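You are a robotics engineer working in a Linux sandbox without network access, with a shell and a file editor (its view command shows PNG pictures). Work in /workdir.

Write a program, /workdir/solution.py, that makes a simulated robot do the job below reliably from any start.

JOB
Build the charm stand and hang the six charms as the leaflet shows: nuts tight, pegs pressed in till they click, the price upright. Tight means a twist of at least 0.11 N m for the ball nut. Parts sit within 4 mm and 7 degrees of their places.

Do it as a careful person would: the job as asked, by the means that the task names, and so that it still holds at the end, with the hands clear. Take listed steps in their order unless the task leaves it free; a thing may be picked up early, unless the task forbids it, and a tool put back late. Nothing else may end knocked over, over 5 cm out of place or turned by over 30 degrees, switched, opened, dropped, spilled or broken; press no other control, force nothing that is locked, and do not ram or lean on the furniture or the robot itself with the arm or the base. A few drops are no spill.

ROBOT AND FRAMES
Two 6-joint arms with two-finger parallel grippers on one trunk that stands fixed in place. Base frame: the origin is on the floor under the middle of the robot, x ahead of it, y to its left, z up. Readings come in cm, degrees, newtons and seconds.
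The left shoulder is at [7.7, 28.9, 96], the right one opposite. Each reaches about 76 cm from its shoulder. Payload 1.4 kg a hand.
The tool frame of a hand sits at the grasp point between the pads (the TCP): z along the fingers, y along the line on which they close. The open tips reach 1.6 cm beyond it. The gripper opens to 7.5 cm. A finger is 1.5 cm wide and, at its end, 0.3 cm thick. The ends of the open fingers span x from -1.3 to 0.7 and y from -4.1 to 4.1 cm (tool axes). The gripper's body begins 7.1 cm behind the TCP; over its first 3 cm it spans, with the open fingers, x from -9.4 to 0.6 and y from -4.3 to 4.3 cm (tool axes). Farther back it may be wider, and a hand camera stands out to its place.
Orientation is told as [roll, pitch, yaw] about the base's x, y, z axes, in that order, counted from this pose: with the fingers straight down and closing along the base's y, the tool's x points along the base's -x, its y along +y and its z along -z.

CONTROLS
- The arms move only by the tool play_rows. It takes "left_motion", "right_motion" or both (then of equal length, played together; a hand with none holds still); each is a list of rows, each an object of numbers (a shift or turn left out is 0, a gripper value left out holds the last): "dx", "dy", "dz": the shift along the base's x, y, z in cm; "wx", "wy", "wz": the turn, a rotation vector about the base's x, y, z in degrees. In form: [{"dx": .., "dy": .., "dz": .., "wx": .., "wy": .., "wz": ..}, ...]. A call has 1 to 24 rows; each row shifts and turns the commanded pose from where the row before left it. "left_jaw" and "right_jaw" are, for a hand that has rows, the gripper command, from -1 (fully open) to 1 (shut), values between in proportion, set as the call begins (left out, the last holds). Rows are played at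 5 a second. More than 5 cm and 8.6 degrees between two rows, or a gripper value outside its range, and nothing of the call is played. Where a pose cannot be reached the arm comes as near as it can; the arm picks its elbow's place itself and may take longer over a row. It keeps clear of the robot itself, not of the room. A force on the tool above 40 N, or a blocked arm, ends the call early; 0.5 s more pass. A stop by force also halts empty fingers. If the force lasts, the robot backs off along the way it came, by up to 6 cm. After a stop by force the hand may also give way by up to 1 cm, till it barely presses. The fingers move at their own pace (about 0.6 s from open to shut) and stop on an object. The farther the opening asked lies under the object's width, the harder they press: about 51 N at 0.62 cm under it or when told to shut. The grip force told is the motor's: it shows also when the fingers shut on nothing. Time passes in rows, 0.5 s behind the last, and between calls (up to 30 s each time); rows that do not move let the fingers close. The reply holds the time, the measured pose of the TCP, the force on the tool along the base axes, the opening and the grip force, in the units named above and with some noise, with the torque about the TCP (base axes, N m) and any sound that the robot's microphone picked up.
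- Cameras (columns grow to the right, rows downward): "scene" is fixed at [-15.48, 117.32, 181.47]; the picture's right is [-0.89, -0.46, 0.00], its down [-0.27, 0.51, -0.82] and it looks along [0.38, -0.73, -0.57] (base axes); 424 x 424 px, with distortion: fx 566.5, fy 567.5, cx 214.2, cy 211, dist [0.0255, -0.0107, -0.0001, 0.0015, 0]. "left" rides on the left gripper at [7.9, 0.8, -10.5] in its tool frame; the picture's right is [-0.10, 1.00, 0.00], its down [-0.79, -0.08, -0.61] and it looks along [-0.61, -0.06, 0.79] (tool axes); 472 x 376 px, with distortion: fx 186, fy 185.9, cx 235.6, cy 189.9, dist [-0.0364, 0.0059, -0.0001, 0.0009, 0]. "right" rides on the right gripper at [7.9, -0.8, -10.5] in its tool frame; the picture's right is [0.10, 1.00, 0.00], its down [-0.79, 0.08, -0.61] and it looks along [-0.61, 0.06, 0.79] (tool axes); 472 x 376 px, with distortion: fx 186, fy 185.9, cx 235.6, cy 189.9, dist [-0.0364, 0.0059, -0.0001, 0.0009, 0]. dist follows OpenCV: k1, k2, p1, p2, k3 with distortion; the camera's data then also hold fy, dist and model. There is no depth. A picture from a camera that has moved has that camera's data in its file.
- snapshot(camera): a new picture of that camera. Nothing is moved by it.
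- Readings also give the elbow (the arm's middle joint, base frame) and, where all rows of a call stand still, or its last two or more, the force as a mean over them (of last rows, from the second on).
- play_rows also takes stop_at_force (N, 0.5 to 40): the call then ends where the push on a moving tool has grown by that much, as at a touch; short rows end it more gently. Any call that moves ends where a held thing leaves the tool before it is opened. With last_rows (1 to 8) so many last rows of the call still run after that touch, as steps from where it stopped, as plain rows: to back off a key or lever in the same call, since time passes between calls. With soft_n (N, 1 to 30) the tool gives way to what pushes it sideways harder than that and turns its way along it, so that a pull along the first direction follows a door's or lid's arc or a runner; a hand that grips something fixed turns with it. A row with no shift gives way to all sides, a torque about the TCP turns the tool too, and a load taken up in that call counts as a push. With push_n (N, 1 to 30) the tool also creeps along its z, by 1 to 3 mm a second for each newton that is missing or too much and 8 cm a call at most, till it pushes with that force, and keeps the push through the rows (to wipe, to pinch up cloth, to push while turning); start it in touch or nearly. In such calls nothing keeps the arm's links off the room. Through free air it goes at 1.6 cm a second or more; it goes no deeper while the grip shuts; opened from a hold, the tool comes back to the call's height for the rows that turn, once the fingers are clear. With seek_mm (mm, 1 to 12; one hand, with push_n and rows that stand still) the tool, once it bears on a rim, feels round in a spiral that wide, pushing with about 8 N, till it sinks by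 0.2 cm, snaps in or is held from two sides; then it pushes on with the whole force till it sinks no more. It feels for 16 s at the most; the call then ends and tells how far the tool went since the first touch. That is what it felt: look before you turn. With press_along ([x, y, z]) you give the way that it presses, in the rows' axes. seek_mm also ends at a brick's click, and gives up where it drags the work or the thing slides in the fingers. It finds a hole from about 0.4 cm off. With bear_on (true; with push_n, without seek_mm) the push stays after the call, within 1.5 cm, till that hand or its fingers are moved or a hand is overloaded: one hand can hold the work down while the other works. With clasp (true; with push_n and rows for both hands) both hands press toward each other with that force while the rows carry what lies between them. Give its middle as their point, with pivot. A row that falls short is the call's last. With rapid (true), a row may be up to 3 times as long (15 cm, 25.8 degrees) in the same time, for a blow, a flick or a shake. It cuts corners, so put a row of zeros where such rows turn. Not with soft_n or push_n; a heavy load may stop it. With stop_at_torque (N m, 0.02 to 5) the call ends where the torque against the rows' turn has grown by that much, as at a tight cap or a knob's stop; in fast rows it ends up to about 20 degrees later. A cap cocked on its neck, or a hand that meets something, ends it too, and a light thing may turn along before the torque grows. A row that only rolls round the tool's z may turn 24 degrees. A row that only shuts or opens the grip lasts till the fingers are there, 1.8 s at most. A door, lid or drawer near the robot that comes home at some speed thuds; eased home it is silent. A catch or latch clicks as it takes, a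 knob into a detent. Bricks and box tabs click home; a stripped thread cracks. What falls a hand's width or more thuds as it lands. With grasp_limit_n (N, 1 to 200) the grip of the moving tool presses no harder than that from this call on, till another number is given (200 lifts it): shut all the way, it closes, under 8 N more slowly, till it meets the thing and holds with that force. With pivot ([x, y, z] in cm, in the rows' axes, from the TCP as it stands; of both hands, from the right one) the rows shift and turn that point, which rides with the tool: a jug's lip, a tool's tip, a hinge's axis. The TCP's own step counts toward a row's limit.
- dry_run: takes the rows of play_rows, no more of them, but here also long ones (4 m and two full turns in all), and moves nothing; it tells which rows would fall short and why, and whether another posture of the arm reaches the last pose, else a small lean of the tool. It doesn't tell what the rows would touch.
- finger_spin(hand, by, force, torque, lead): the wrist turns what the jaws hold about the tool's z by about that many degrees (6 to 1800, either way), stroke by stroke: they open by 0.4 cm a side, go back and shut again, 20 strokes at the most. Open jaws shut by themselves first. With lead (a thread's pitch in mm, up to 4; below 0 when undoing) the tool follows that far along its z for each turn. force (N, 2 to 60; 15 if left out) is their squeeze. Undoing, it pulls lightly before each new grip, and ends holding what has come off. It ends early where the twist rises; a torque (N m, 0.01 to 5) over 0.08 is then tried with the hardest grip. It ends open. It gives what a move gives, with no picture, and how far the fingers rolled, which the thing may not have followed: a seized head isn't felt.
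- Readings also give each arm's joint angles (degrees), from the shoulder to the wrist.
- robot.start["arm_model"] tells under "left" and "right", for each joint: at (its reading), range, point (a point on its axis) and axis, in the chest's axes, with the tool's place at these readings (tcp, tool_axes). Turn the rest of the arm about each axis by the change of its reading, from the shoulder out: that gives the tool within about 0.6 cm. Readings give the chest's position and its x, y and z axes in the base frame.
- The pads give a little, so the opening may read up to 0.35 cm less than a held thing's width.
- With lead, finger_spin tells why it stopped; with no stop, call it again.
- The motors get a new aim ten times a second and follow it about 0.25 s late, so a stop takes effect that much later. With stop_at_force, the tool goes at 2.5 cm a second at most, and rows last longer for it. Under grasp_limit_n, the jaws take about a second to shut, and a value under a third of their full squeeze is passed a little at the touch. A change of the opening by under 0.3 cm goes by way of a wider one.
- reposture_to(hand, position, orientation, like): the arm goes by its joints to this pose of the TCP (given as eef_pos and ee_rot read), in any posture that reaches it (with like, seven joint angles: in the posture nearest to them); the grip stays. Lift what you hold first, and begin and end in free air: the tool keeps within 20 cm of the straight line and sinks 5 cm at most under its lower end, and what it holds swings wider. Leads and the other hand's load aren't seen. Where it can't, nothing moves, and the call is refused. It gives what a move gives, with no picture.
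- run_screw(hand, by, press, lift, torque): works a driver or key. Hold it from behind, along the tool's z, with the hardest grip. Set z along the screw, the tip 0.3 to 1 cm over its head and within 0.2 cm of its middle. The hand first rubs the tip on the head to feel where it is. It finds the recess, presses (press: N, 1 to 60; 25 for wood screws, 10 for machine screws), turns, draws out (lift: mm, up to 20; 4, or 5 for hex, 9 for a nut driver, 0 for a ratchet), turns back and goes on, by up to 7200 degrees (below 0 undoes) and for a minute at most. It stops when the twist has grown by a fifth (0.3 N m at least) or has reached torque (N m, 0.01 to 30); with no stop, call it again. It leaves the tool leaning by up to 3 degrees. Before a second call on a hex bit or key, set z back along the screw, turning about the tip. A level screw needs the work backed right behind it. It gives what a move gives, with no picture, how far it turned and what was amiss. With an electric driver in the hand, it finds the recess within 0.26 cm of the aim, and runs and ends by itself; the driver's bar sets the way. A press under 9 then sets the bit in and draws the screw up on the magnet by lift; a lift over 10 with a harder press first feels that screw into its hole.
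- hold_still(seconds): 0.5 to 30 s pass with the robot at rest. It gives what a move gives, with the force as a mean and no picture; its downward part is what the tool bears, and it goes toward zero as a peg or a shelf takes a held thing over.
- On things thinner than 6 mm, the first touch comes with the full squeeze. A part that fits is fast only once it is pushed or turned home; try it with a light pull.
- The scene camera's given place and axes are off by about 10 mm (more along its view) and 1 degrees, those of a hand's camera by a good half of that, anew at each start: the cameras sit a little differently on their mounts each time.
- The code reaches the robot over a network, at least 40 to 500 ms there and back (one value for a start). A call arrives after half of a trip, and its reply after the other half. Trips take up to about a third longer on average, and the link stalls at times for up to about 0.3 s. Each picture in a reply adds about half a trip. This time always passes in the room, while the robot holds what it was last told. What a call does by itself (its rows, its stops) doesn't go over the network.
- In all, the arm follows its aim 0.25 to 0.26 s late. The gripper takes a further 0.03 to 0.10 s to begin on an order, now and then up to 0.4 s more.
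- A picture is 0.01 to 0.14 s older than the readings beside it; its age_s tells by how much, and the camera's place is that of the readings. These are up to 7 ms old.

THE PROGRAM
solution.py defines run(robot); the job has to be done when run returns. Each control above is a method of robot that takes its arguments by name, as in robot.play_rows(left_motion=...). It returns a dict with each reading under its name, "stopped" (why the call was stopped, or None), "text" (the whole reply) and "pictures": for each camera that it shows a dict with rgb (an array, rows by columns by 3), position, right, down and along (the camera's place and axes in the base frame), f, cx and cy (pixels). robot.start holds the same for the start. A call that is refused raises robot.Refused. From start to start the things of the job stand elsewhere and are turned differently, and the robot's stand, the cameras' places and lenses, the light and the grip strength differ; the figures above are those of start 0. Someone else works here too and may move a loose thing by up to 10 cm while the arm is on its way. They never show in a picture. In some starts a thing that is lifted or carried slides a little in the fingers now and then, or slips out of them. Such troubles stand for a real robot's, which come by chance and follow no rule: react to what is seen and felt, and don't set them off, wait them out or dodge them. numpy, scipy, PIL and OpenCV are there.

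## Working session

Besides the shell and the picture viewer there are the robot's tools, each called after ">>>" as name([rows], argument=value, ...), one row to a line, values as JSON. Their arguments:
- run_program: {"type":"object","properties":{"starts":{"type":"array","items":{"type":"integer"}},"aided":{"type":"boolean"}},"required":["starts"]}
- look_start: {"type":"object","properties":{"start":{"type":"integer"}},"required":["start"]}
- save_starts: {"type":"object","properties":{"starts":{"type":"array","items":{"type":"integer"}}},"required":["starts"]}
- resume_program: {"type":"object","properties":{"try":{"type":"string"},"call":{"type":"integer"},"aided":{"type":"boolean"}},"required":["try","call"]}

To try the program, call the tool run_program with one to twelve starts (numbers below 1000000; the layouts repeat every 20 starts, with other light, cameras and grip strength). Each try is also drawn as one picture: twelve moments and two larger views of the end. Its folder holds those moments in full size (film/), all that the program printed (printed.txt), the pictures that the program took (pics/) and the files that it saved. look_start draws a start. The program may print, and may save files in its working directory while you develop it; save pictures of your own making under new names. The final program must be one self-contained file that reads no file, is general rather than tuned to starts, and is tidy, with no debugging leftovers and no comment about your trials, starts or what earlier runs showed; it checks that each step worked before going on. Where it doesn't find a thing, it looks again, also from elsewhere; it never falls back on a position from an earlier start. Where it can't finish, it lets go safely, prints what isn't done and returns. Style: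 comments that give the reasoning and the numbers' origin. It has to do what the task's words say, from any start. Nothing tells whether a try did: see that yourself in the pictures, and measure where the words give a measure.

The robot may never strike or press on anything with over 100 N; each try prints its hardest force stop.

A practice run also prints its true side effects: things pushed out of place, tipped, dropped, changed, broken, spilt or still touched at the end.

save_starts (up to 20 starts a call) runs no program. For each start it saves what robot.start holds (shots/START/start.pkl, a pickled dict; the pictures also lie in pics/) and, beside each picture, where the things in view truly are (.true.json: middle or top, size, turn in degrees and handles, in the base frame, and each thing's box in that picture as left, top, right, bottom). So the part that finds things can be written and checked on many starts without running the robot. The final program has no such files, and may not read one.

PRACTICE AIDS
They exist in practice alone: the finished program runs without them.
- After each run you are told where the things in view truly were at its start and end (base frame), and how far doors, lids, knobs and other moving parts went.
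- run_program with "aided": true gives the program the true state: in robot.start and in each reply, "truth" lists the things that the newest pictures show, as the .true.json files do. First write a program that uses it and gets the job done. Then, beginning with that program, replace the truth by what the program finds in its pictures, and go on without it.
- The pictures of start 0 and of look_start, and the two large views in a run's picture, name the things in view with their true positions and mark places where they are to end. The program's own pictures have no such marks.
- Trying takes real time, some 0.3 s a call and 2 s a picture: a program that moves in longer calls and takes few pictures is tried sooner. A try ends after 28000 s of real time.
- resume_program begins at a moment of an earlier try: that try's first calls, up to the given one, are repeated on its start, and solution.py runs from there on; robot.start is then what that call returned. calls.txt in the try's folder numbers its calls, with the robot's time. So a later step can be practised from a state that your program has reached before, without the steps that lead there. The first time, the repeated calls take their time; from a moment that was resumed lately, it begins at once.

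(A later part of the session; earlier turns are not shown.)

>>> run_program(starts=[304,313,314,315,316,317,318,319,320,321,322])

```text
start 304: the program ran to its end; ended at 3393 s after 1673 calls; force stops 0; side effects: none; picture: runs/047_start304/film.png
truly, at the start (base frame, cm): stand plinth middle [44.5, -39.0, 74.9], turned -142.0 degrees; stand post middle [65.8, -18.4, 83.5], turned -132.0 degrees; stand post middle [61.1, -23.6, 83.5], turned -132.0 degrees; peg rail middle [24.9, -23.3, 75.2], turned -134.0 degrees; star charm middle [22.1, -62.5, 77.8], turned -136.0 degrees; flower charm middle [19.9, -52.1, 77.9], turned -136.0 degrees; cloud charm middle [28.3, -69.0, 77.5], turned -136.0 degrees; butterfly charm middle [26.2, -58.6, 77.8], turned -136.0 degrees; tree charm middle [15.9, -55.9, 77.8], turned -136.0 degrees; house charm middle [32.4, -65.1, 77.8], turned -136.0 degrees; header sign middle [57.1, -15.3, 77.9], turned -132.0 degrees; price board middle [51.1, -9.9, 77.7], turned -132.0 degrees; ball nut middle [51.6, 2.4, 75.2], turned -8.0 degrees; ball nut middle [45.9, -21.4, 75.2], turned 79.0 degrees; charm peg middle [38.9, -17.8, 75.8], turned -129.0 degrees; charm peg middle [36.3, -21.0, 75.8], turned -129.0 degrees
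truly, at the end (base frame, cm): stand plinth middle [39.8, -32.2, 74.9], turned -134.0 degrees; stand post middle [51.3, -23.5, 82.9], turned -136.0 degrees; stand post middle [31.5, -43.9, 82.9], turned -45.0 degrees; peg rail middle [41.4, -33.6, 89.5], turned -134.0 degrees; star charm middle [47.3, -23.4, 87.0], turned -129.0 degrees; flower charm middle [46.8, -30.0, 76.2], turned 38.0 degrees; cloud charm middle [28.3, -69.0, 77.5], turned -136.0 degrees; butterfly charm middle [26.2, -58.6, 77.8], turned -136.0 degrees; tree charm middle [15.9, -56.0, 77.8], turned -136.0 degrees; house charm middle [32.4, -65.1, 77.8], turned -136.0 degrees; header sign middle [57.3, -15.1, 77.9], turned -131.0 degrees; price board middle [37.3, -29.8, 77.1], turned -134.0 degrees; ball nut middle [51.3, -23.5, 91.8], turned -99.0 degrees; ball nut middle [31.5, -43.9, 92.4], turned -140.0 degrees; charm peg middle [47.5, -23.5, 89.5], turned -134.0 degrees; charm peg middle [34.6, -36.7, 89.5], turned -134.0 degrees

start 313: the program ran to its end; ended at 2403 s after 1162 calls; force stops 0; side effects: none; picture: runs/047_start313/film.png
truly, at the start (base frame, cm): stand plinth middle [55.7, -10.5, 74.9], turned -96.0 degrees; stand post middle [59.6, 23.7, 83.5], turned -94.0 degrees; stand post middle [59.1, 16.8, 83.5], turned -94.0 degrees; peg rail middle [31.2, -0.7, 75.2], turned -93.0 degrees; star charm middle [47.8, -43.4, 77.8], turned -111.0 degrees; flower charm middle [41.4, -35.0, 77.9], turned -111.0 degrees; cloud charm middle [56.2, -46.7, 77.5], turned -111.0 degrees; butterfly charm middle [49.8, -38.2, 77.8], turned -111.0 degrees; tree charm middle [39.4, -40.2, 77.8], turned -111.0 degrees; house charm middle [58.2, -41.5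, 77.8], turned -111.0 degrees; header sign middle [50.9, 20.8, 77.9], turned -94.0 degrees; price board middle [42.9, 21.3, 77.7], turned -94.0 degrees; ball nut middle [37.6, 7.1, 75.2], turned 139.0 degrees; ball nut middle [34.4, 23.1, 75.2], turned -131.0 degrees; charm peg middle [39.3, 0.6, 75.8], turned -76.0 degrees; charm peg middle [40.3, -3.4, 75.8], turned -76.0 degrees
truly, at the end (base frame, cm): stand plinth middle [54.8, -8.9, 74.9], turned -101.0 degrees; stand post middle [59.6, 4.6, 82.9], turned -101.0 degrees; stand post middle [54.4, -23.3, 82.9], turned 168.0 degrees; peg rail middle [57.0, -9.3, 89.5], turned -101.0 degrees; star charm middle [56.5, 2.5, 87.0], turned -98.0 degrees; flower charm middle [55.9, -2.0, 87.0], turned -102.0 degrees; cloud charm middle [55.0, -6.6, 87.4], turned -100.0 degrees; butterfly charm middle [53.9, -11.1, 87.0], turned -103.0 degrees; tree charm middle [53.0, -15.6, 87.0], turned -102.0 degrees; house charm middle [52.3, -20.1, 87.0], turned -97.0 degrees; header sign middle [57.1, -9.4, 92.2], turned -101.0 degrees; price board middle [51.5, -8.3, 77.1], turned -101.0 degrees; ball nut middle [54.4, -23.3, 91.8], turned 88.0 degrees; ball nut middle [59.6, 4.6, 91.8], turned -119.0 degrees; charm peg middle [53.1, -15.6, 89.5], turned -102.0 degrees; charm peg middle [53.9, -11.1, 89.4], turned -103.0 degrees

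start 314: the program ran to its end; ended at 1738 s after 1048 calls; force stops 0; side effects: none; picture: runs/047_start314/film.png
truly, at the start (base frame, cm): stand plinth middle [55.5, -4.7, 74.9], turned -89.0 degrees; stand post middle [55.6, 26.2, 83.5], turned -91.0 degrees; stand post middle [55.4, 19.2, 83.5], turned -91.0 degrees; peg rail middle [31.1, -0.7, 75.2], turned -94.0 degrees; star charm middle [47.6, -38.8, 77.8], turned -84.0 degrees; flower charm middle [38.1, -34.1, 77.9], turned -84.0 degrees; cloud charm middle [56.6, -37.9, 77.5], turned -84.0 degrees; butterfly charm middle [47.1, -33.2, 77.8], turned -84.0 degrees; tree charm middle [38.7, -39.7, 77.8], turned -84.0 degrees; house charm middle [56.0, -32.4, 77.8], turned -84.0 degrees; header sign middle [47.0, 22.9, 77.9], turned -91.0 degrees; price board middle [39.0, 23.0, 77.7], turned -91.0 degrees; ball nut middle [66.6, 21.8, 75.2], turned 55.0 degrees; ball nut middle [29.5, 24.9, 75.2], turned 180.0 degrees; charm peg middle [38.4, -1.9, 75.8], turned -73.0 degrees; charm peg middle [39.5, -5.8, 75.8], turned -73.0 degrees
truly, at the end (base frame, cm): stand plinth middle [55.3, -4.0, 74.9], turned -88.0 degrees; stand post middle [57.0, 10.3, 82.9], turned -90.0 degrees; stand post middle [57.9, -18.1, 82.9], turned -178.0 degrees; peg rail middle [57.5, -3.9, 89.5], turned -88.0 degrees; star charm middle [54.3, 7.5, 87.0], turned -86.0 degrees; flower charm middle [54.7, 2.8, 87.0], turned -87.0 degrees; cloud charm middle [54.7, -1.8, 87.4], turned -87.0 degrees; butterfly charm middle [54.9, -6.4, 87.1], turned -88.0 degrees; tree charm middle [54.9, -11.0, 87.1], turned -89.0 degrees; house charm middle [55.0, -15.6, 87.1], turned -86.0 degrees; header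 sign middle [57.5, -3.9, 92.2], turned -88.0 degrees; price board middle [51.9, -4.1, 77.1], turned -88.0 degrees; ball nut middle [57.0, 10.3, 91.8], turned 28.0 degrees; ball nut middle [29.5, 24.9, 75.2], turned 180.0 degrees; charm peg middle [55.0, -10.9, 89.5], turned -89.0 degrees; charm peg middle [54.9, -6.3, 89.5], turned -90.0 degrees

start 315: the program ran to its end; ended at 1880 s after 1166 calls; force stops 0; side effects: none; picture: runs/047_start315/film.png
truly, at the start (base frame, cm): stand plinth middle [66.0, -15.3, 74.9], turned -86.0 degrees; stand post middle [68.0, 14.8, 83.5], turned -84.0 degrees; stand post middle [68.7, 7.9, 83.5], turned -84.0 degrees; peg rail middle [38.2, -6.2, 75.2], turned -86.0 degrees; star charm middle [52.2, -46.8, 77.8], turned -77.0 degrees; flower charm middle [42.2, -43.3, 77.9], turned -77.0 degrees; cloud charm middle [61.0, -44.8, 77.5], turned -77.0 degrees; butterfly charm middle [51.0, -41.3, 77.8], turned -77.0 degrees; tree charm middle [43.4, -48.7, 77.8], turned -77.0 degrees; house charm middle [59.8, -39.4, 77.8], turned -77.0 degrees; header sign middle [59.9, 10.5, 77.9], turned -84.0 degrees; price board middle [51.9, 9.7, 77.7], turned -84.0 degrees; ball nut middle [46.3, -1.2, 75.2], turned 146.0 degrees; ball nut middle [44.0, 17.6, 75.2], turned -100.0 degrees; charm peg middle [54.8, -9.0, 75.8], turned -98.0 degrees; charm peg middle [54.2, -13.0, 75.8], turned -98.0 degrees
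truly, at the end (base frame, cm): stand plinth middle [61.3, -12.6, 74.9], turned -106.0 degrees; stand post middle [67.3, 0.4, 82.9], turned -106.0 degrees; stand post middle [59.4, -26.9, 82.9], turned -108.0 degrees; peg rail middle [63.4, -13.3, 89.5], turned -106.0 degrees; star charm middle [64.0, -1.5, 87.0], turned -105.0 degrees; flower charm middle [62.7, -5.9, 87.0], turned -106.0 degrees; cloud charm middle [61.4, -10.4, 87.4], turned -107.0 degrees; butterfly charm middle [60.4, -14.8, 87.0], turned -104.0 degrees; tree charm middle [59.0, -19.2, 87.1], turned -109.0 degrees; house charm middle [57.6, -23.5, 87.1], turned -104.0 degrees; header sign middle [63.4, -13.3, 92.2], turned -106.0 degrees; price board middle [58.0, -11.7, 77.1], turned -106.0 degrees; ball nut middle [59.4, -26.9, 91.8], turned 94.0 degrees; ball nut middle [44.0, 17.6, 75.2], turned -100.0 degrees; charm peg middle [57.6, -23.6, 89.5], turned -106.0 degrees; charm peg middle [63.9, -1.5, 89.5], turned -108.0 degrees

start 316: the program ran to its end; ended at 2374 s after 1235 calls; force stops 0; side effects: none; picture: runs/047_start316/film.png
truly, at the start (base frame, cm): stand plinth middle [59.2, -0.3, 74.9], turned -90.0 degrees; stand post middle [63.5, 27.9, 83.5], turned -90.0 degrees; stand post middle [63.4, 20.9, 83.5], turned -90.0 degrees; peg rail middle [39.4, -2.1, 75.2], turned -97.0 degrees; star charm middle [54.8, -32.0, 77.8], turned -68.0 degrees; flower charm middle [44.3, -30.2, 77.9], turned -68.0 degrees; cloud charm middle [63.1, -28.6, 77.5], turned -68.0 degrees; butterfly charm middle [52.7, -26.8, 77.8], turned -68.0 degrees; tree charm middle [46.4, -35.3, 77.8], turned -68.0 degrees; house charm middle [61.0, -23.4, 77.8], turned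 -68.0 degrees; header sign middle [54.9, 24.5, 77.9], turned -90.0 degrees; price board middle [46.9, 24.5, 77.7], turned -90.0 degrees; ball nut middle [71.5, 18.1, 75.2], turned -166.0 degrees; ball nut middle [51.9, 36.4, 75.2], turned -146.0 degrees; charm peg middle [49.6, 9.3, 75.8], turned -93.0 degrees; charm peg middle [49.4, 5.2, 75.8], turned -93.0 degrees
truly, at the end (base frame, cm): stand plinth middle [60.0, -2.3, 74.9], turned -85.0 degrees; stand post middle [60.9, 12.0, 82.9], turned -85.0 degrees; stand post middle [63.4, -16.3, 82.9], turned 94.0 degrees; peg rail middle [62.2, -2.2, 89.5], turned -85.0 degrees; star charm middle [58.5, 9.0, 87.0], turned -85.0 degrees; flower charm middle [58.9, 4.5, 87.0], turned -85.0 degrees; cloud charm middle [59.3, -0.1, 87.4], turned -83.0 degrees; butterfly charm middle [59.6, -4.7, 87.0], turned -84.0 degrees; tree charm middle [59.9, -9.3, 87.1], turned -85.0 degrees; house charm middle [60.3, -13.8, 87.0], turned -83.0 degrees; header sign middle [62.2, -2.2, 92.2], turned -85.0 degrees; price board middle [56.6, -2.6, 77.1], turned -85.0 degrees; ball nut middle [63.4, -16.3, 91.8], turned 170.0 degrees; ball nut middle [60.9, 12.0, 91.8], turned -167.0 degrees; charm peg middle [60.1, -9.3, 89.5], turned -86.0 degrees; charm peg middle [58.9, 4.5, 89.5], turned -84.0 degrees

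start 317: the program ran to its end; ended at 3879 s after 2185 calls; force stops 0; side effects: cs plinth on the floor; cs rest on the floor; cs peg3 on the floor; cs price on the floor; cs post0 is still touched; cs post1 is still touched; picture: runs/047_start317/film.png
truly, at the start (base frame, cm): stand plinth middle [53.9, -9.0, 74.9], turned -81.0 degrees; stand post middle [63.4, 23.8, 83.5], turned -89.0 degrees; stand post middle [63.5, 16.8, 83.5], turned -89.0 degrees; peg rail middle [31.7, -13.2, 75.2], turned -96.0 degrees; star charm middle [43.2, -40.6, 77.8], turned -90.0 degrees; flower charm middle [34.2, -35.0, 77.9], turned -90.0 degrees; cloud charm middle [52.2, -40.7, 77.5], turned -90.0 degrees; butterfly charm middle [43.2, -35.1, 77.8], turned -90.0 degrees; tree charm middle [34.2, -40.6, 77.8], turned -90.0 degrees; house charm middle [52.2, -35.1, 77.8], turned -90.0 degrees; header sign middle [55.0, 20.1, 77.9], turned -89.0 degrees; price board middle [47.0, 20.0, 77.7], turned -89.0 degrees; ball nut middle [31.1, 6.6, 75.2], turned -65.0 degrees; ball nut middle [31.3, 16.3, 75.2], turned 52.0 degrees; charm peg middle [41.9, -1.2, 75.8], turned -95.0 degrees; charm peg middle [41.5, -5.3, 75.8], turned -95.0 degrees
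truly, at the end (base frame, cm): stand plinth middle [23.5, -29.5, 3.3], turned -88.0 degrees; stand post middle [16.8, 9.4, 79.1], turned -90.0 degrees; stand post middle [16.8, -19.0, 79.1], turned 180.0 degrees; peg rail middle [18.1, -4.8, 85.6], turned -90.0 degrees; star charm middle [43.2, -40.6, 77.8], turned -90.0 degrees; butterfly charm middle [43.2, -35.1, 77.8], turned -90.0 degrees; header sign middle [55.0, 20.1, 77.9], turned -89.0 degrees; ball nut middle [18.5, 9.4, 87.9], turned -42.0 degrees; charm peg middle [49.8, -3.6, 91.4], turned -107.0 degrees; charm peg middle [15.4, 6.7, 86.2], turned -53.0 degrees; leaflet middle [73.8, -10.2, 87.3], turned -90.0 degrees; parts holder middle [55.2, 20.1, 75.2], turned -89.0 degrees; charm holder middle [43.2, -37.9, 75.0], turned -90.0 degrees; sequin tin middle [44.4, 32.3, 75.0], turned -78.0 degrees; ink cube middle [54.4, 33.3, 75.0], turned -98.0 degrees; washi tape roll middle [34.4, 32.8, 75.0], turned -90.0 degrees

start 318: the program ran to its end; ended at 2499 s after 1376 calls; force stops 0; side effects: none; picture: runs/047_start318/film.png
truly, at the start (base frame, cm): stand plinth middle [65.3, -10.7, 74.9], turned -90.0 degrees; stand post middle [65.0, 25.0, 83.5], turned -82.0 degrees; stand post middle [66.0, 18.1, 83.5], turned -82.0 degrees; peg rail middle [39.8, -9.1, 75.2], turned -90.0 degrees; star charm middle [54.0, -40.6, 77.8], turned -95.0 degrees; flower charm middle [45.6, -34.2, 77.9], turned -95.0 degrees; cloud charm middle [63.0, -41.5, 77.5], turned -95.0 degrees; butterfly charm middle [54.5, -35.1, 77.8], turned -95.0 degrees; tree charm middle [45.1, -39.8, 77.8], turned -95.0 degrees; house charm middle [63.5, -35.9, 77.8], turned -95.0 degrees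; header sign middle [57.1, 20.3, 77.9], turned -82.0 degrees; price board middle [49.2, 19.2, 77.7], turned -82.0 degrees; ball nut middle [40.3, 14.6, 75.2], turned -150.0 degrees; ball nut middle [45.5, -0.9, 75.2], turned 92.0 degrees; charm peg middle [54.4, -6.2, 75.8], turned -97.0 degrees; charm peg middle [53.9, -10.2, 75.8], turned -97.0 degrees
truly, at the end (base frame, cm): stand plinth middle [61.2, -4.0, 74.9], turned -88.0 degrees; stand post middle [62.9, 10.2, 82.9], turned -89.0 degrees; stand post middle [63.9, -18.2, 82.9], turned 91.0 degrees; peg rail middle [63.5, -4.0, 89.5], turned -88.0 degrees; star charm middle [60.4, 7.4, 87.0], turned -88.0 degrees; flower charm middle [60.7, 2.7, 87.0], turned -89.0 degrees; cloud charm middle [60.7, -1.8, 87.4], turned -86.0 degrees; butterfly charm middle [61.0, -6.5, 87.1], turned -90.0 degrees; tree charm middle [61.0, -11.0, 87.0], turned -88.0 degrees; house charm middle [60.9, -15.6, 87.0], turned -86.0 degrees; header sign middle [63.5, -4.1, 92.2], turned -88.0 degrees; price board middle [57.9, -4.1, 77.1], turned -88.0 degrees; ball nut middle [62.9, 10.2, 91.8], turned 107.0 degrees; ball nut middle [63.9, -18.2, 91.8], turned 72.0 degrees; charm peg middle [60.9, -6.4, 89.5], turned -89.0 degrees; charm peg middle [61.1, -15.6, 89.4], turned 97.0 degrees

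start 319: the program ran to its end; ended at 2405 s after 1132 calls; force stops 0; side effects: none; picture: runs/047_start319/film.png
truly, at the start (base frame, cm): stand plinth middle [61.4, 1.2, 74.9], turned -92.0 degrees; stand post middle [62.6, 33.2, 83.5], turned -77.0 degrees; stand post middle [64.2, 26.4, 83.5], turned -77.0 degrees; peg rail middle [32.9, 10.3, 75.2], turned -93.0 degrees; star charm middle [58.0, -32.0, 77.8], turned -92.0 degrees; flower charm middle [49.2, -26.1, 77.9], turned -92.0 degrees; cloud charm middle [67.0, -32.3, 77.5], turned -92.0 degrees; butterfly charm middle [58.2, -26.4, 77.8], turned -92.0 degrees; tree charm middle [49.0, -31.7, 77.8], turned -92.0 degrees; house charm middle [67.2, -26.7, 77.8], turned -92.0 degrees; header sign middle [55.1, 27.8, 77.9], turned -77.0 degrees; price board middle [47.4, 25.9, 77.7], turned -77.0 degrees; ball nut middle [39.5, 20.3, 75.2], turned -71.0 degrees; ball nut middle [37.7, 31.6, 75.2], turned 52.0 degrees; charm peg middle [41.2, 14.6, 75.8], turned -77.0 degrees; charm peg middle [42.1, 10.6, 75.8], turned -77.0 degrees
truly, at the end (base frame, cm): stand plinth middle [55.9, -2.1, 74.9], turned -89.0 degrees; stand post middle [57.9, 12.1, 82.9], turned -91.0 degrees; stand post middle [58.3, -16.3, 82.9], turned 89.0 degrees; peg rail middle [58.2, -2.2, 89.5], turned -89.0 degrees; star charm middle [55.2, 9.3, 87.0], turned -90.0 degrees; flower charm middle [55.3, 4.7, 87.0], turned -89.0 degrees; cloud charm middle [55.4, 0.0, 87.4], turned -93.0 degrees; butterfly charm middle [55.4, -4.5, 87.1], turned -89.0 degrees; tree charm middle [55.5, -9.0, 87.1], turned -91.0 degrees; house charm middle [55.7, -13.7, 87.1], turned -89.0 degrees; header sign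 middle [58.2, -2.1, 92.2], turned -89.0 degrees; price board middle [52.5, -2.2, 77.1], turned -89.0 degrees; ball nut middle [58.3, -16.3, 91.8], turned -119.0 degrees; ball nut middle [57.9, 12.1, 91.8], turned -3.0 degrees; charm peg middle [55.7, -13.7, 89.5], turned -87.0 degrees; charm peg middle [55.4, 0.1, 89.4], turned -88.0 degrees

start 320: the program ran to its end; ended at 2557 s after 1217 calls; force stops 0; side effects: none; picture: runs/047_start320/film.png
truly, at the start (base frame, cm): stand plinth middle [65.1, -6.6, 74.9], turned -89.0 degrees; stand post middle [66.0, 23.4, 83.5], turned -89.0 degrees; stand post middle [66.1, 16.4, 83.5], turned -89.0 degrees; peg rail middle [41.6, 6.8, 75.2], turned -91.0 degrees; star charm middle [58.1, -34.5, 77.8], turned -95.0 degrees; flower charm middle [49.7, -28.1, 77.9], turned -95.0 degrees; cloud charm middle [67.1, -35.3, 77.5], turned -95.0 degrees; butterfly charm middle [58.6, -29.0, 77.8], turned -95.0 degrees; tree charm middle [49.2, -33.7, 77.8], turned -95.0 degrees; house charm middle [67.6, -29.8, 77.8], turned -95.0 degrees; header sign middle [57.6, 19.7, 77.9], turned -89.0 degrees; price board middle [49.6, 19.5, 77.7], turned -89.0 degrees; ball nut middle [39.8, 27.7, 75.2], turned 30.0 degrees; ball nut middle [54.6, 29.6, 75.2], turned 90.0 degrees; charm peg middle [49.6, 3.5, 75.8], turned -97.0 degrees; charm peg middle [49.1, -0.5, 75.8], turned -97.0 degrees
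truly, at the end (base frame, cm): stand plinth middle [58.8, -4.0, 74.9], turned -90.0 degrees; stand post middle [60.8, 10.2, 82.9], turned -91.0 degrees; stand post middle [61.1, -18.2, 82.9], turned 89.0 degrees; peg rail middle [61.0, -4.1, 89.5], turned -90.0 degrees; star charm middle [57.9, 7.3, 87.0], turned -93.0 degrees; flower charm middle [58.2, 2.8, 87.1], turned -86.0 degrees; cloud charm middle [58.4, -1.8, 87.4], turned -90.0 degrees; butterfly charm middle [58.5, -6.4, 87.0], turned -91.0 degrees; tree charm middle [58.3, -10.9, 87.1], turned -88.0 degrees; house charm middle [58.6, -15.6, 87.1], turned -87.0 degrees; header sign middle [61.1, -4.1, 92.2], turned -90.0 degrees; price board middle [55.3, -4.0, 77.1], turned -89.0 degrees; ball nut middle [61.1, -18.2, 91.8], turned -8.0 degrees; ball nut middle [60.8, 10.2, 91.8], turned 99.0 degrees; charm peg middle [58.4, -11.0, 89.5], turned -90.0 degrees; charm peg middle [58.2, 7.4, 89.5], turned -90.0 degrees

start 321: the program ran to its end; ended at 2308 s after 1267 calls; force stops 0; side effects: none; picture: runs/047_start321/film.png
truly, at the start (base frame, cm): stand plinth middle [54.8, -4.0, 74.9], turned -90.0 degrees; stand post middle [54.0, 25.0, 83.5], turned -90.0 degrees; stand post middle [54.0, 18.0, 83.5], turned -90.0 degrees; peg rail middle [30.9, -2.3, 75.2], turned -97.0 degrees; star charm middle [47.5, -32.9, 77.8], turned -79.0 degrees; flower charm middle [37.7, -29.1, 77.9], turned -79.0 degrees; cloud charm middle [56.4, -31.2, 77.5], turned -79.0 degrees; butterfly charm middle [46.5, -27.4, 77.8], turned -79.0 degrees; tree charm middle [38.7, -34.6, 77.8], turned -79.0 degrees; house charm middle [55.3, -25.7, 77.8], turned -79.0 degrees; header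 sign middle [45.5, 21.6, 77.9], turned -90.0 degrees; price board middle [37.5, 21.6, 77.7], turned -90.0 degrees; ball nut middle [42.4, 10.9, 75.2], turned -108.0 degrees; ball nut middle [43.7, 5.7, 75.2], turned -177.0 degrees; charm peg middle [39.4, 2.0, 75.8], turned -91.0 degrees; charm peg middle [39.3, -2.1, 75.8], turned -91.0 degrees
truly, at the end (base frame, cm): stand plinth middle [54.5, -2.7, 74.9], turned -97.0 degrees; stand post middle [58.5, 11.1, 82.9], turned -99.0 degrees; stand post middle [54.9, -17.1, 82.9], turned -98.0 degrees; peg rail middle [56.8, -3.0, 89.5], turned -97.0 degrees; star charm middle [55.4, 8.8, 87.0], turned -96.0 degrees; flower charm middle [54.9, 4.2, 87.0], turned -93.0 degrees; cloud charm middle [54.3, -0.4, 87.4], turned -102.0 degrees; butterfly charm middle [54.0, -5.0, 87.1], turned -91.0 degrees; tree charm middle [53.2, -9.5, 87.1], turned -89.0 degrees; house charm middle [52.7, -14.0, 87.0], turned -97.0 degrees; header sign middle [56.8, -3.0, 92.2], turned -97.0 degrees; price board middle [51.2, -2.2, 77.1], turned -97.0 degrees; ball nut middle [58.5, 11.1, 91.8], turned -168.0 degrees; ball nut middle [54.9, -17.1, 91.8], turned 129.0 degrees; charm peg middle [55.5, 8.7, 89.5], turned -98.0 degrees; charm peg middle [53.2, -9.5, 89.5], turned -98.0 degrees

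start 322: the program ran to its end; ended at 2330 s after 1323 calls; force stops 0; side effects: none; picture: runs/047_start322/film.png
truly, at the start (base frame, cm): stand plinth middle [59.2, -4.7, 74.9], turned -90.0 degrees; stand post middle [66.0, 27.4, 83.5], turned -90.0 degrees; stand post middle [66.0, 20.4, 83.5], turned -90.0 degrees; peg rail middle [37.0, -8.1, 75.2], turned -89.0 degrees; star charm middle [56.8, -34.4, 77.8], turned -90.0 degrees; flower charm middle [47.8, -28.8, 77.9], turned -90.0 degrees; cloud charm middle [65.8, -34.4, 77.5], turned -90.0 degrees; butterfly charm middle [56.8, -28.8, 77.8], turned -90.0 degrees; tree charm middle [47.8, -34.4, 77.8], turned -90.0 degrees; house charm middle [65.8, -28.8, 77.8], turned -90.0 degrees; header sign middle [57.5, 24.0, 77.9], turned -90.0 degrees; price board middle [49.5, 24.0, 77.7], turned -90.0 degrees; ball nut middle [39.2, 21.5, 75.2], turned -31.0 degrees; ball nut middle [39.4, 12.0, 75.2], turned -87.0 degrees; charm peg middle [48.5, 6.8, 75.8], turned -92.0 degrees; charm peg middle [48.3, 2.7, 75.8], turned -92.0 degrees
truly, at the end (base frame, cm): stand plinth middle [59.0, -2.6, 74.9], turned -91.0 degrees; stand post middle [61.4, 11.6, 82.9], turned -93.0 degrees; stand post middle [60.9, -16.8, 82.9], turned 88.0 degrees; peg rail middle [61.2, -2.7, 89.5], turned -91.0 degrees; star charm middle [58.7, 8.8, 87.0], turned -94.0 degrees; flower charm middle [58.8, 4.3, 87.0], turned -92.0 degrees; cloud charm middle [58.6, -0.4, 87.4], turned -91.0 degrees; butterfly charm middle [58.6, -5.0, 87.1], turned -94.0 degrees; tree charm middle [58.3, -9.5, 87.1], turned -90.0 degrees; house charm middle [58.3, -14.2, 87.0], turned -89.0 degrees; header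 sign middle [61.3, -2.7, 92.2], turned -91.0 degrees; price board middle [55.6, -2.5, 77.1], turned -91.0 degrees; ball nut middle [61.4, 11.6, 91.8], turned -51.0 degrees; ball nut middle [60.9, -16.8, 91.8], turned -132.0 degrees; charm peg middle [58.6, 4.2, 89.4], turned -90.0 degrees; charm peg middle [58.7, 8.9, 89.5], turned -92.0 degrees
```

```bash
cd /workdir; for s in 304 313 314 315 316 317 318 319 320 321 322; do echo "== $s snapped $(grep -c snapped runs/047_start$s/log.txt)"; grep "FAILED\|GAVE\|CRASH\|LATE\|ASTRAY\|thud\|crack" runs/047_start$s/log.txt | cut -c1-170 | head -n 24; tail -n 3 runs/047_start$s/printed.txt | cut -c1-200; done
```

```text
== 304 snapped 5
[493|997] FAILED tighten ('nut 0',) the arm falls short tighten>travel>glide>play
[513|1041] FAILED tighten ('nut 0',) no free way tighten>travel>route
[532|1122] FAILED tighten ('nut 0',) the arm falls short tighten>travel>glide>play
[552|1168] FAILED tighten ('nut 0',) no free way tighten>travel>route
[571|1224] FAILED tighten ('nut 0',) no free way tighten>travel>route
[582|1263] GAVE UP right nut tight NoWay('no free way')
[600|1293] FAILED draw_near ('plinth',) no free way draw_near>grab>reach_in>travel>route
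[925|1820] FAILED press_peg (6,) out of reach press_peg>next_hole
[935|1836] FAILED press_peg (6,) out of reach press_peg>next_hole
[942|1840] FAILED press_peg (6,) out of reach press_peg>next_hole
[949|1846] FAILED press_peg (6,) out of reach press_peg>next_hole
[956|1852] FAILED press_peg (6,) out of reach press_peg>next_hole
[963|1858] GAVE UP peg 6 NoWay('out of reach')
[966|1867] FAILED hang ('star',) stopped in row 17 (right hand): the arm was blocked (forearm on something outside); the commanded pose is now the measured one hang>fetch
[978|1884] FAILED hang ('star',) stopped in row 17 (right hand): the arm was blocked (forearm on something outside); the commanded pose is now the measured one hang>fetch
[1051|2006] FAILED hang ('flower',) it hasn't stayed hang>let_go
[1196|2330] FAILED hang ('flower',) the flower is lost find
[1357|2697] FAILED hang ('flower',) the flower is lost find
[1509|3037] FAILED hang ('flower',) the flower is lost find
[1658|3378] FAILED hang ('flower',) the flower is lost find
[1668|3391] GAVE UP flower Failed('the flower is lost')
[1670|3391] ASTRAY []
== 313 snapped 6
[552|1347] FAILED press_peg (1,) the fingers don't get round it press_peg>fetch>pick>reach_in
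[1161|2402] ASTRAY []
== 314 snapped 6
[331|700] FAILED start_nut ('nut 1',) no way to hold it start_nut>fetch>chain_of
[341|719] FAILED start_nut ('nut 1',) no way to hold it start_nut>fetch>chain_of
[349|729] FAILED start_nut ('nut 1',) no way to hold it start_nut>fetch>chain_of
[357|741] FAILED start_nut ('nut 1',) no way to hold it start_nut>fetch>chain_of
[365|751] FAILED start_nut ('nut 1',) no way to hold it start_nut>fetch>chain_of
[373|762] GAVE UP right nut on Failed('no way to hold it')
[373|762] FAILED tighten ('nut 1',) out of reach tighten>sweep
[381|768] FAILED tighten ('nut 1',) out of reach tighten>sweep
[389|774] FAILED tighten ('nut 1',) out of reach tighten>sweep
[397|780] FAILED tighten ('nut 1',) out of reach tighten>sweep
[405|786] FAILED tighten ('nut 1',) out of reach tighten>sweep
[413|792] GAVE UP right nut tight Failed('out of reach')
[1047|1737] ASTRAY []
== 315 snapped 6
[165|230] FAILED start_nut ('nut 0',) no way to hold it start_nut>fetch>chain_of
[176|256] FAILED start_nut ('nut 0',) no way to hold it start_nut>fetch>chain_of
[184|268] FAILED start_nut ('nut 0',) no way to hold it start_nut>fetch>chain_of
[192|282] FAILED start_nut ('nut 0',) no way to hold it start_nut>fetch>chain_of
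[200|294] FAILED start_nut ('nut 0',) no way to hold it start_nut>fetch>chain_of
[208|307] GAVE UP left nut on Failed('no way to hold it')
[208|307] FAILED tighten ('nut 0',) out of reach tighten>sweep
[216|312] FAILED tighten ('nut 0',) out of reach tighten>sweep
[224|318] FAILED tighten ('nut 0',) out of reach tighten>sweep
[232|324] FAILED tighten ('nut 0',) out of reach tighten>sweep
[240|329] FAILED tighten ('nut 0',) out of reach tighten>sweep
[248|334] GAVE UP left nut tight Failed('out of reach')
[1165|1879] ASTRAY []
== 316 snapped 6
[364|796] FAILED start_nut ('nut 1',) it has been moved start_nut>fetch>pick>reach_in>check
[1234|2373] ASTRAY []
== 317 snapped 3
[969|1929]   !! play_rows heard: thud, thud, thud
[972|1940]   !! play_rows heard: thud
[1138|2200] FAILED press_peg (4,) it doesn't go in press_peg>enter
[1151|2234]   !! play_rows heard: thud
[1388|2608] FAILED press_peg (4,) it doesn't go in press_peg>enter
[1648|3023] FAILED press_peg (4,) it doesn't go in press_peg>enter
[1919|3464] FAILED press_peg (4,) it doesn't go in press_peg>enter
[2182|3878] LATE
== 318 snapped 6
[117|187] FAILED bridge ('rail',) no free way bridge>fetch>hand_over>reach_in>travel>route
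[127|226] FAILED bridge ('rail',) no free way bridge>fetch>hand_over>reach_in>travel>route
[182|348] FAILED start_nut ('nut 1',) it has been moved start_nut>fetch>pick>reach_in>check
[1375|2498] ASTRAY []
== 319 snapped 6
[1131|2403] ASTRAY []
== 320 snapped 6
[1216|2554] ASTRAY []
== 321 snapped 6
[1266|2307] ASTRAY []
== 322 snapped 6
[1322|2329] ASTRAY []
```

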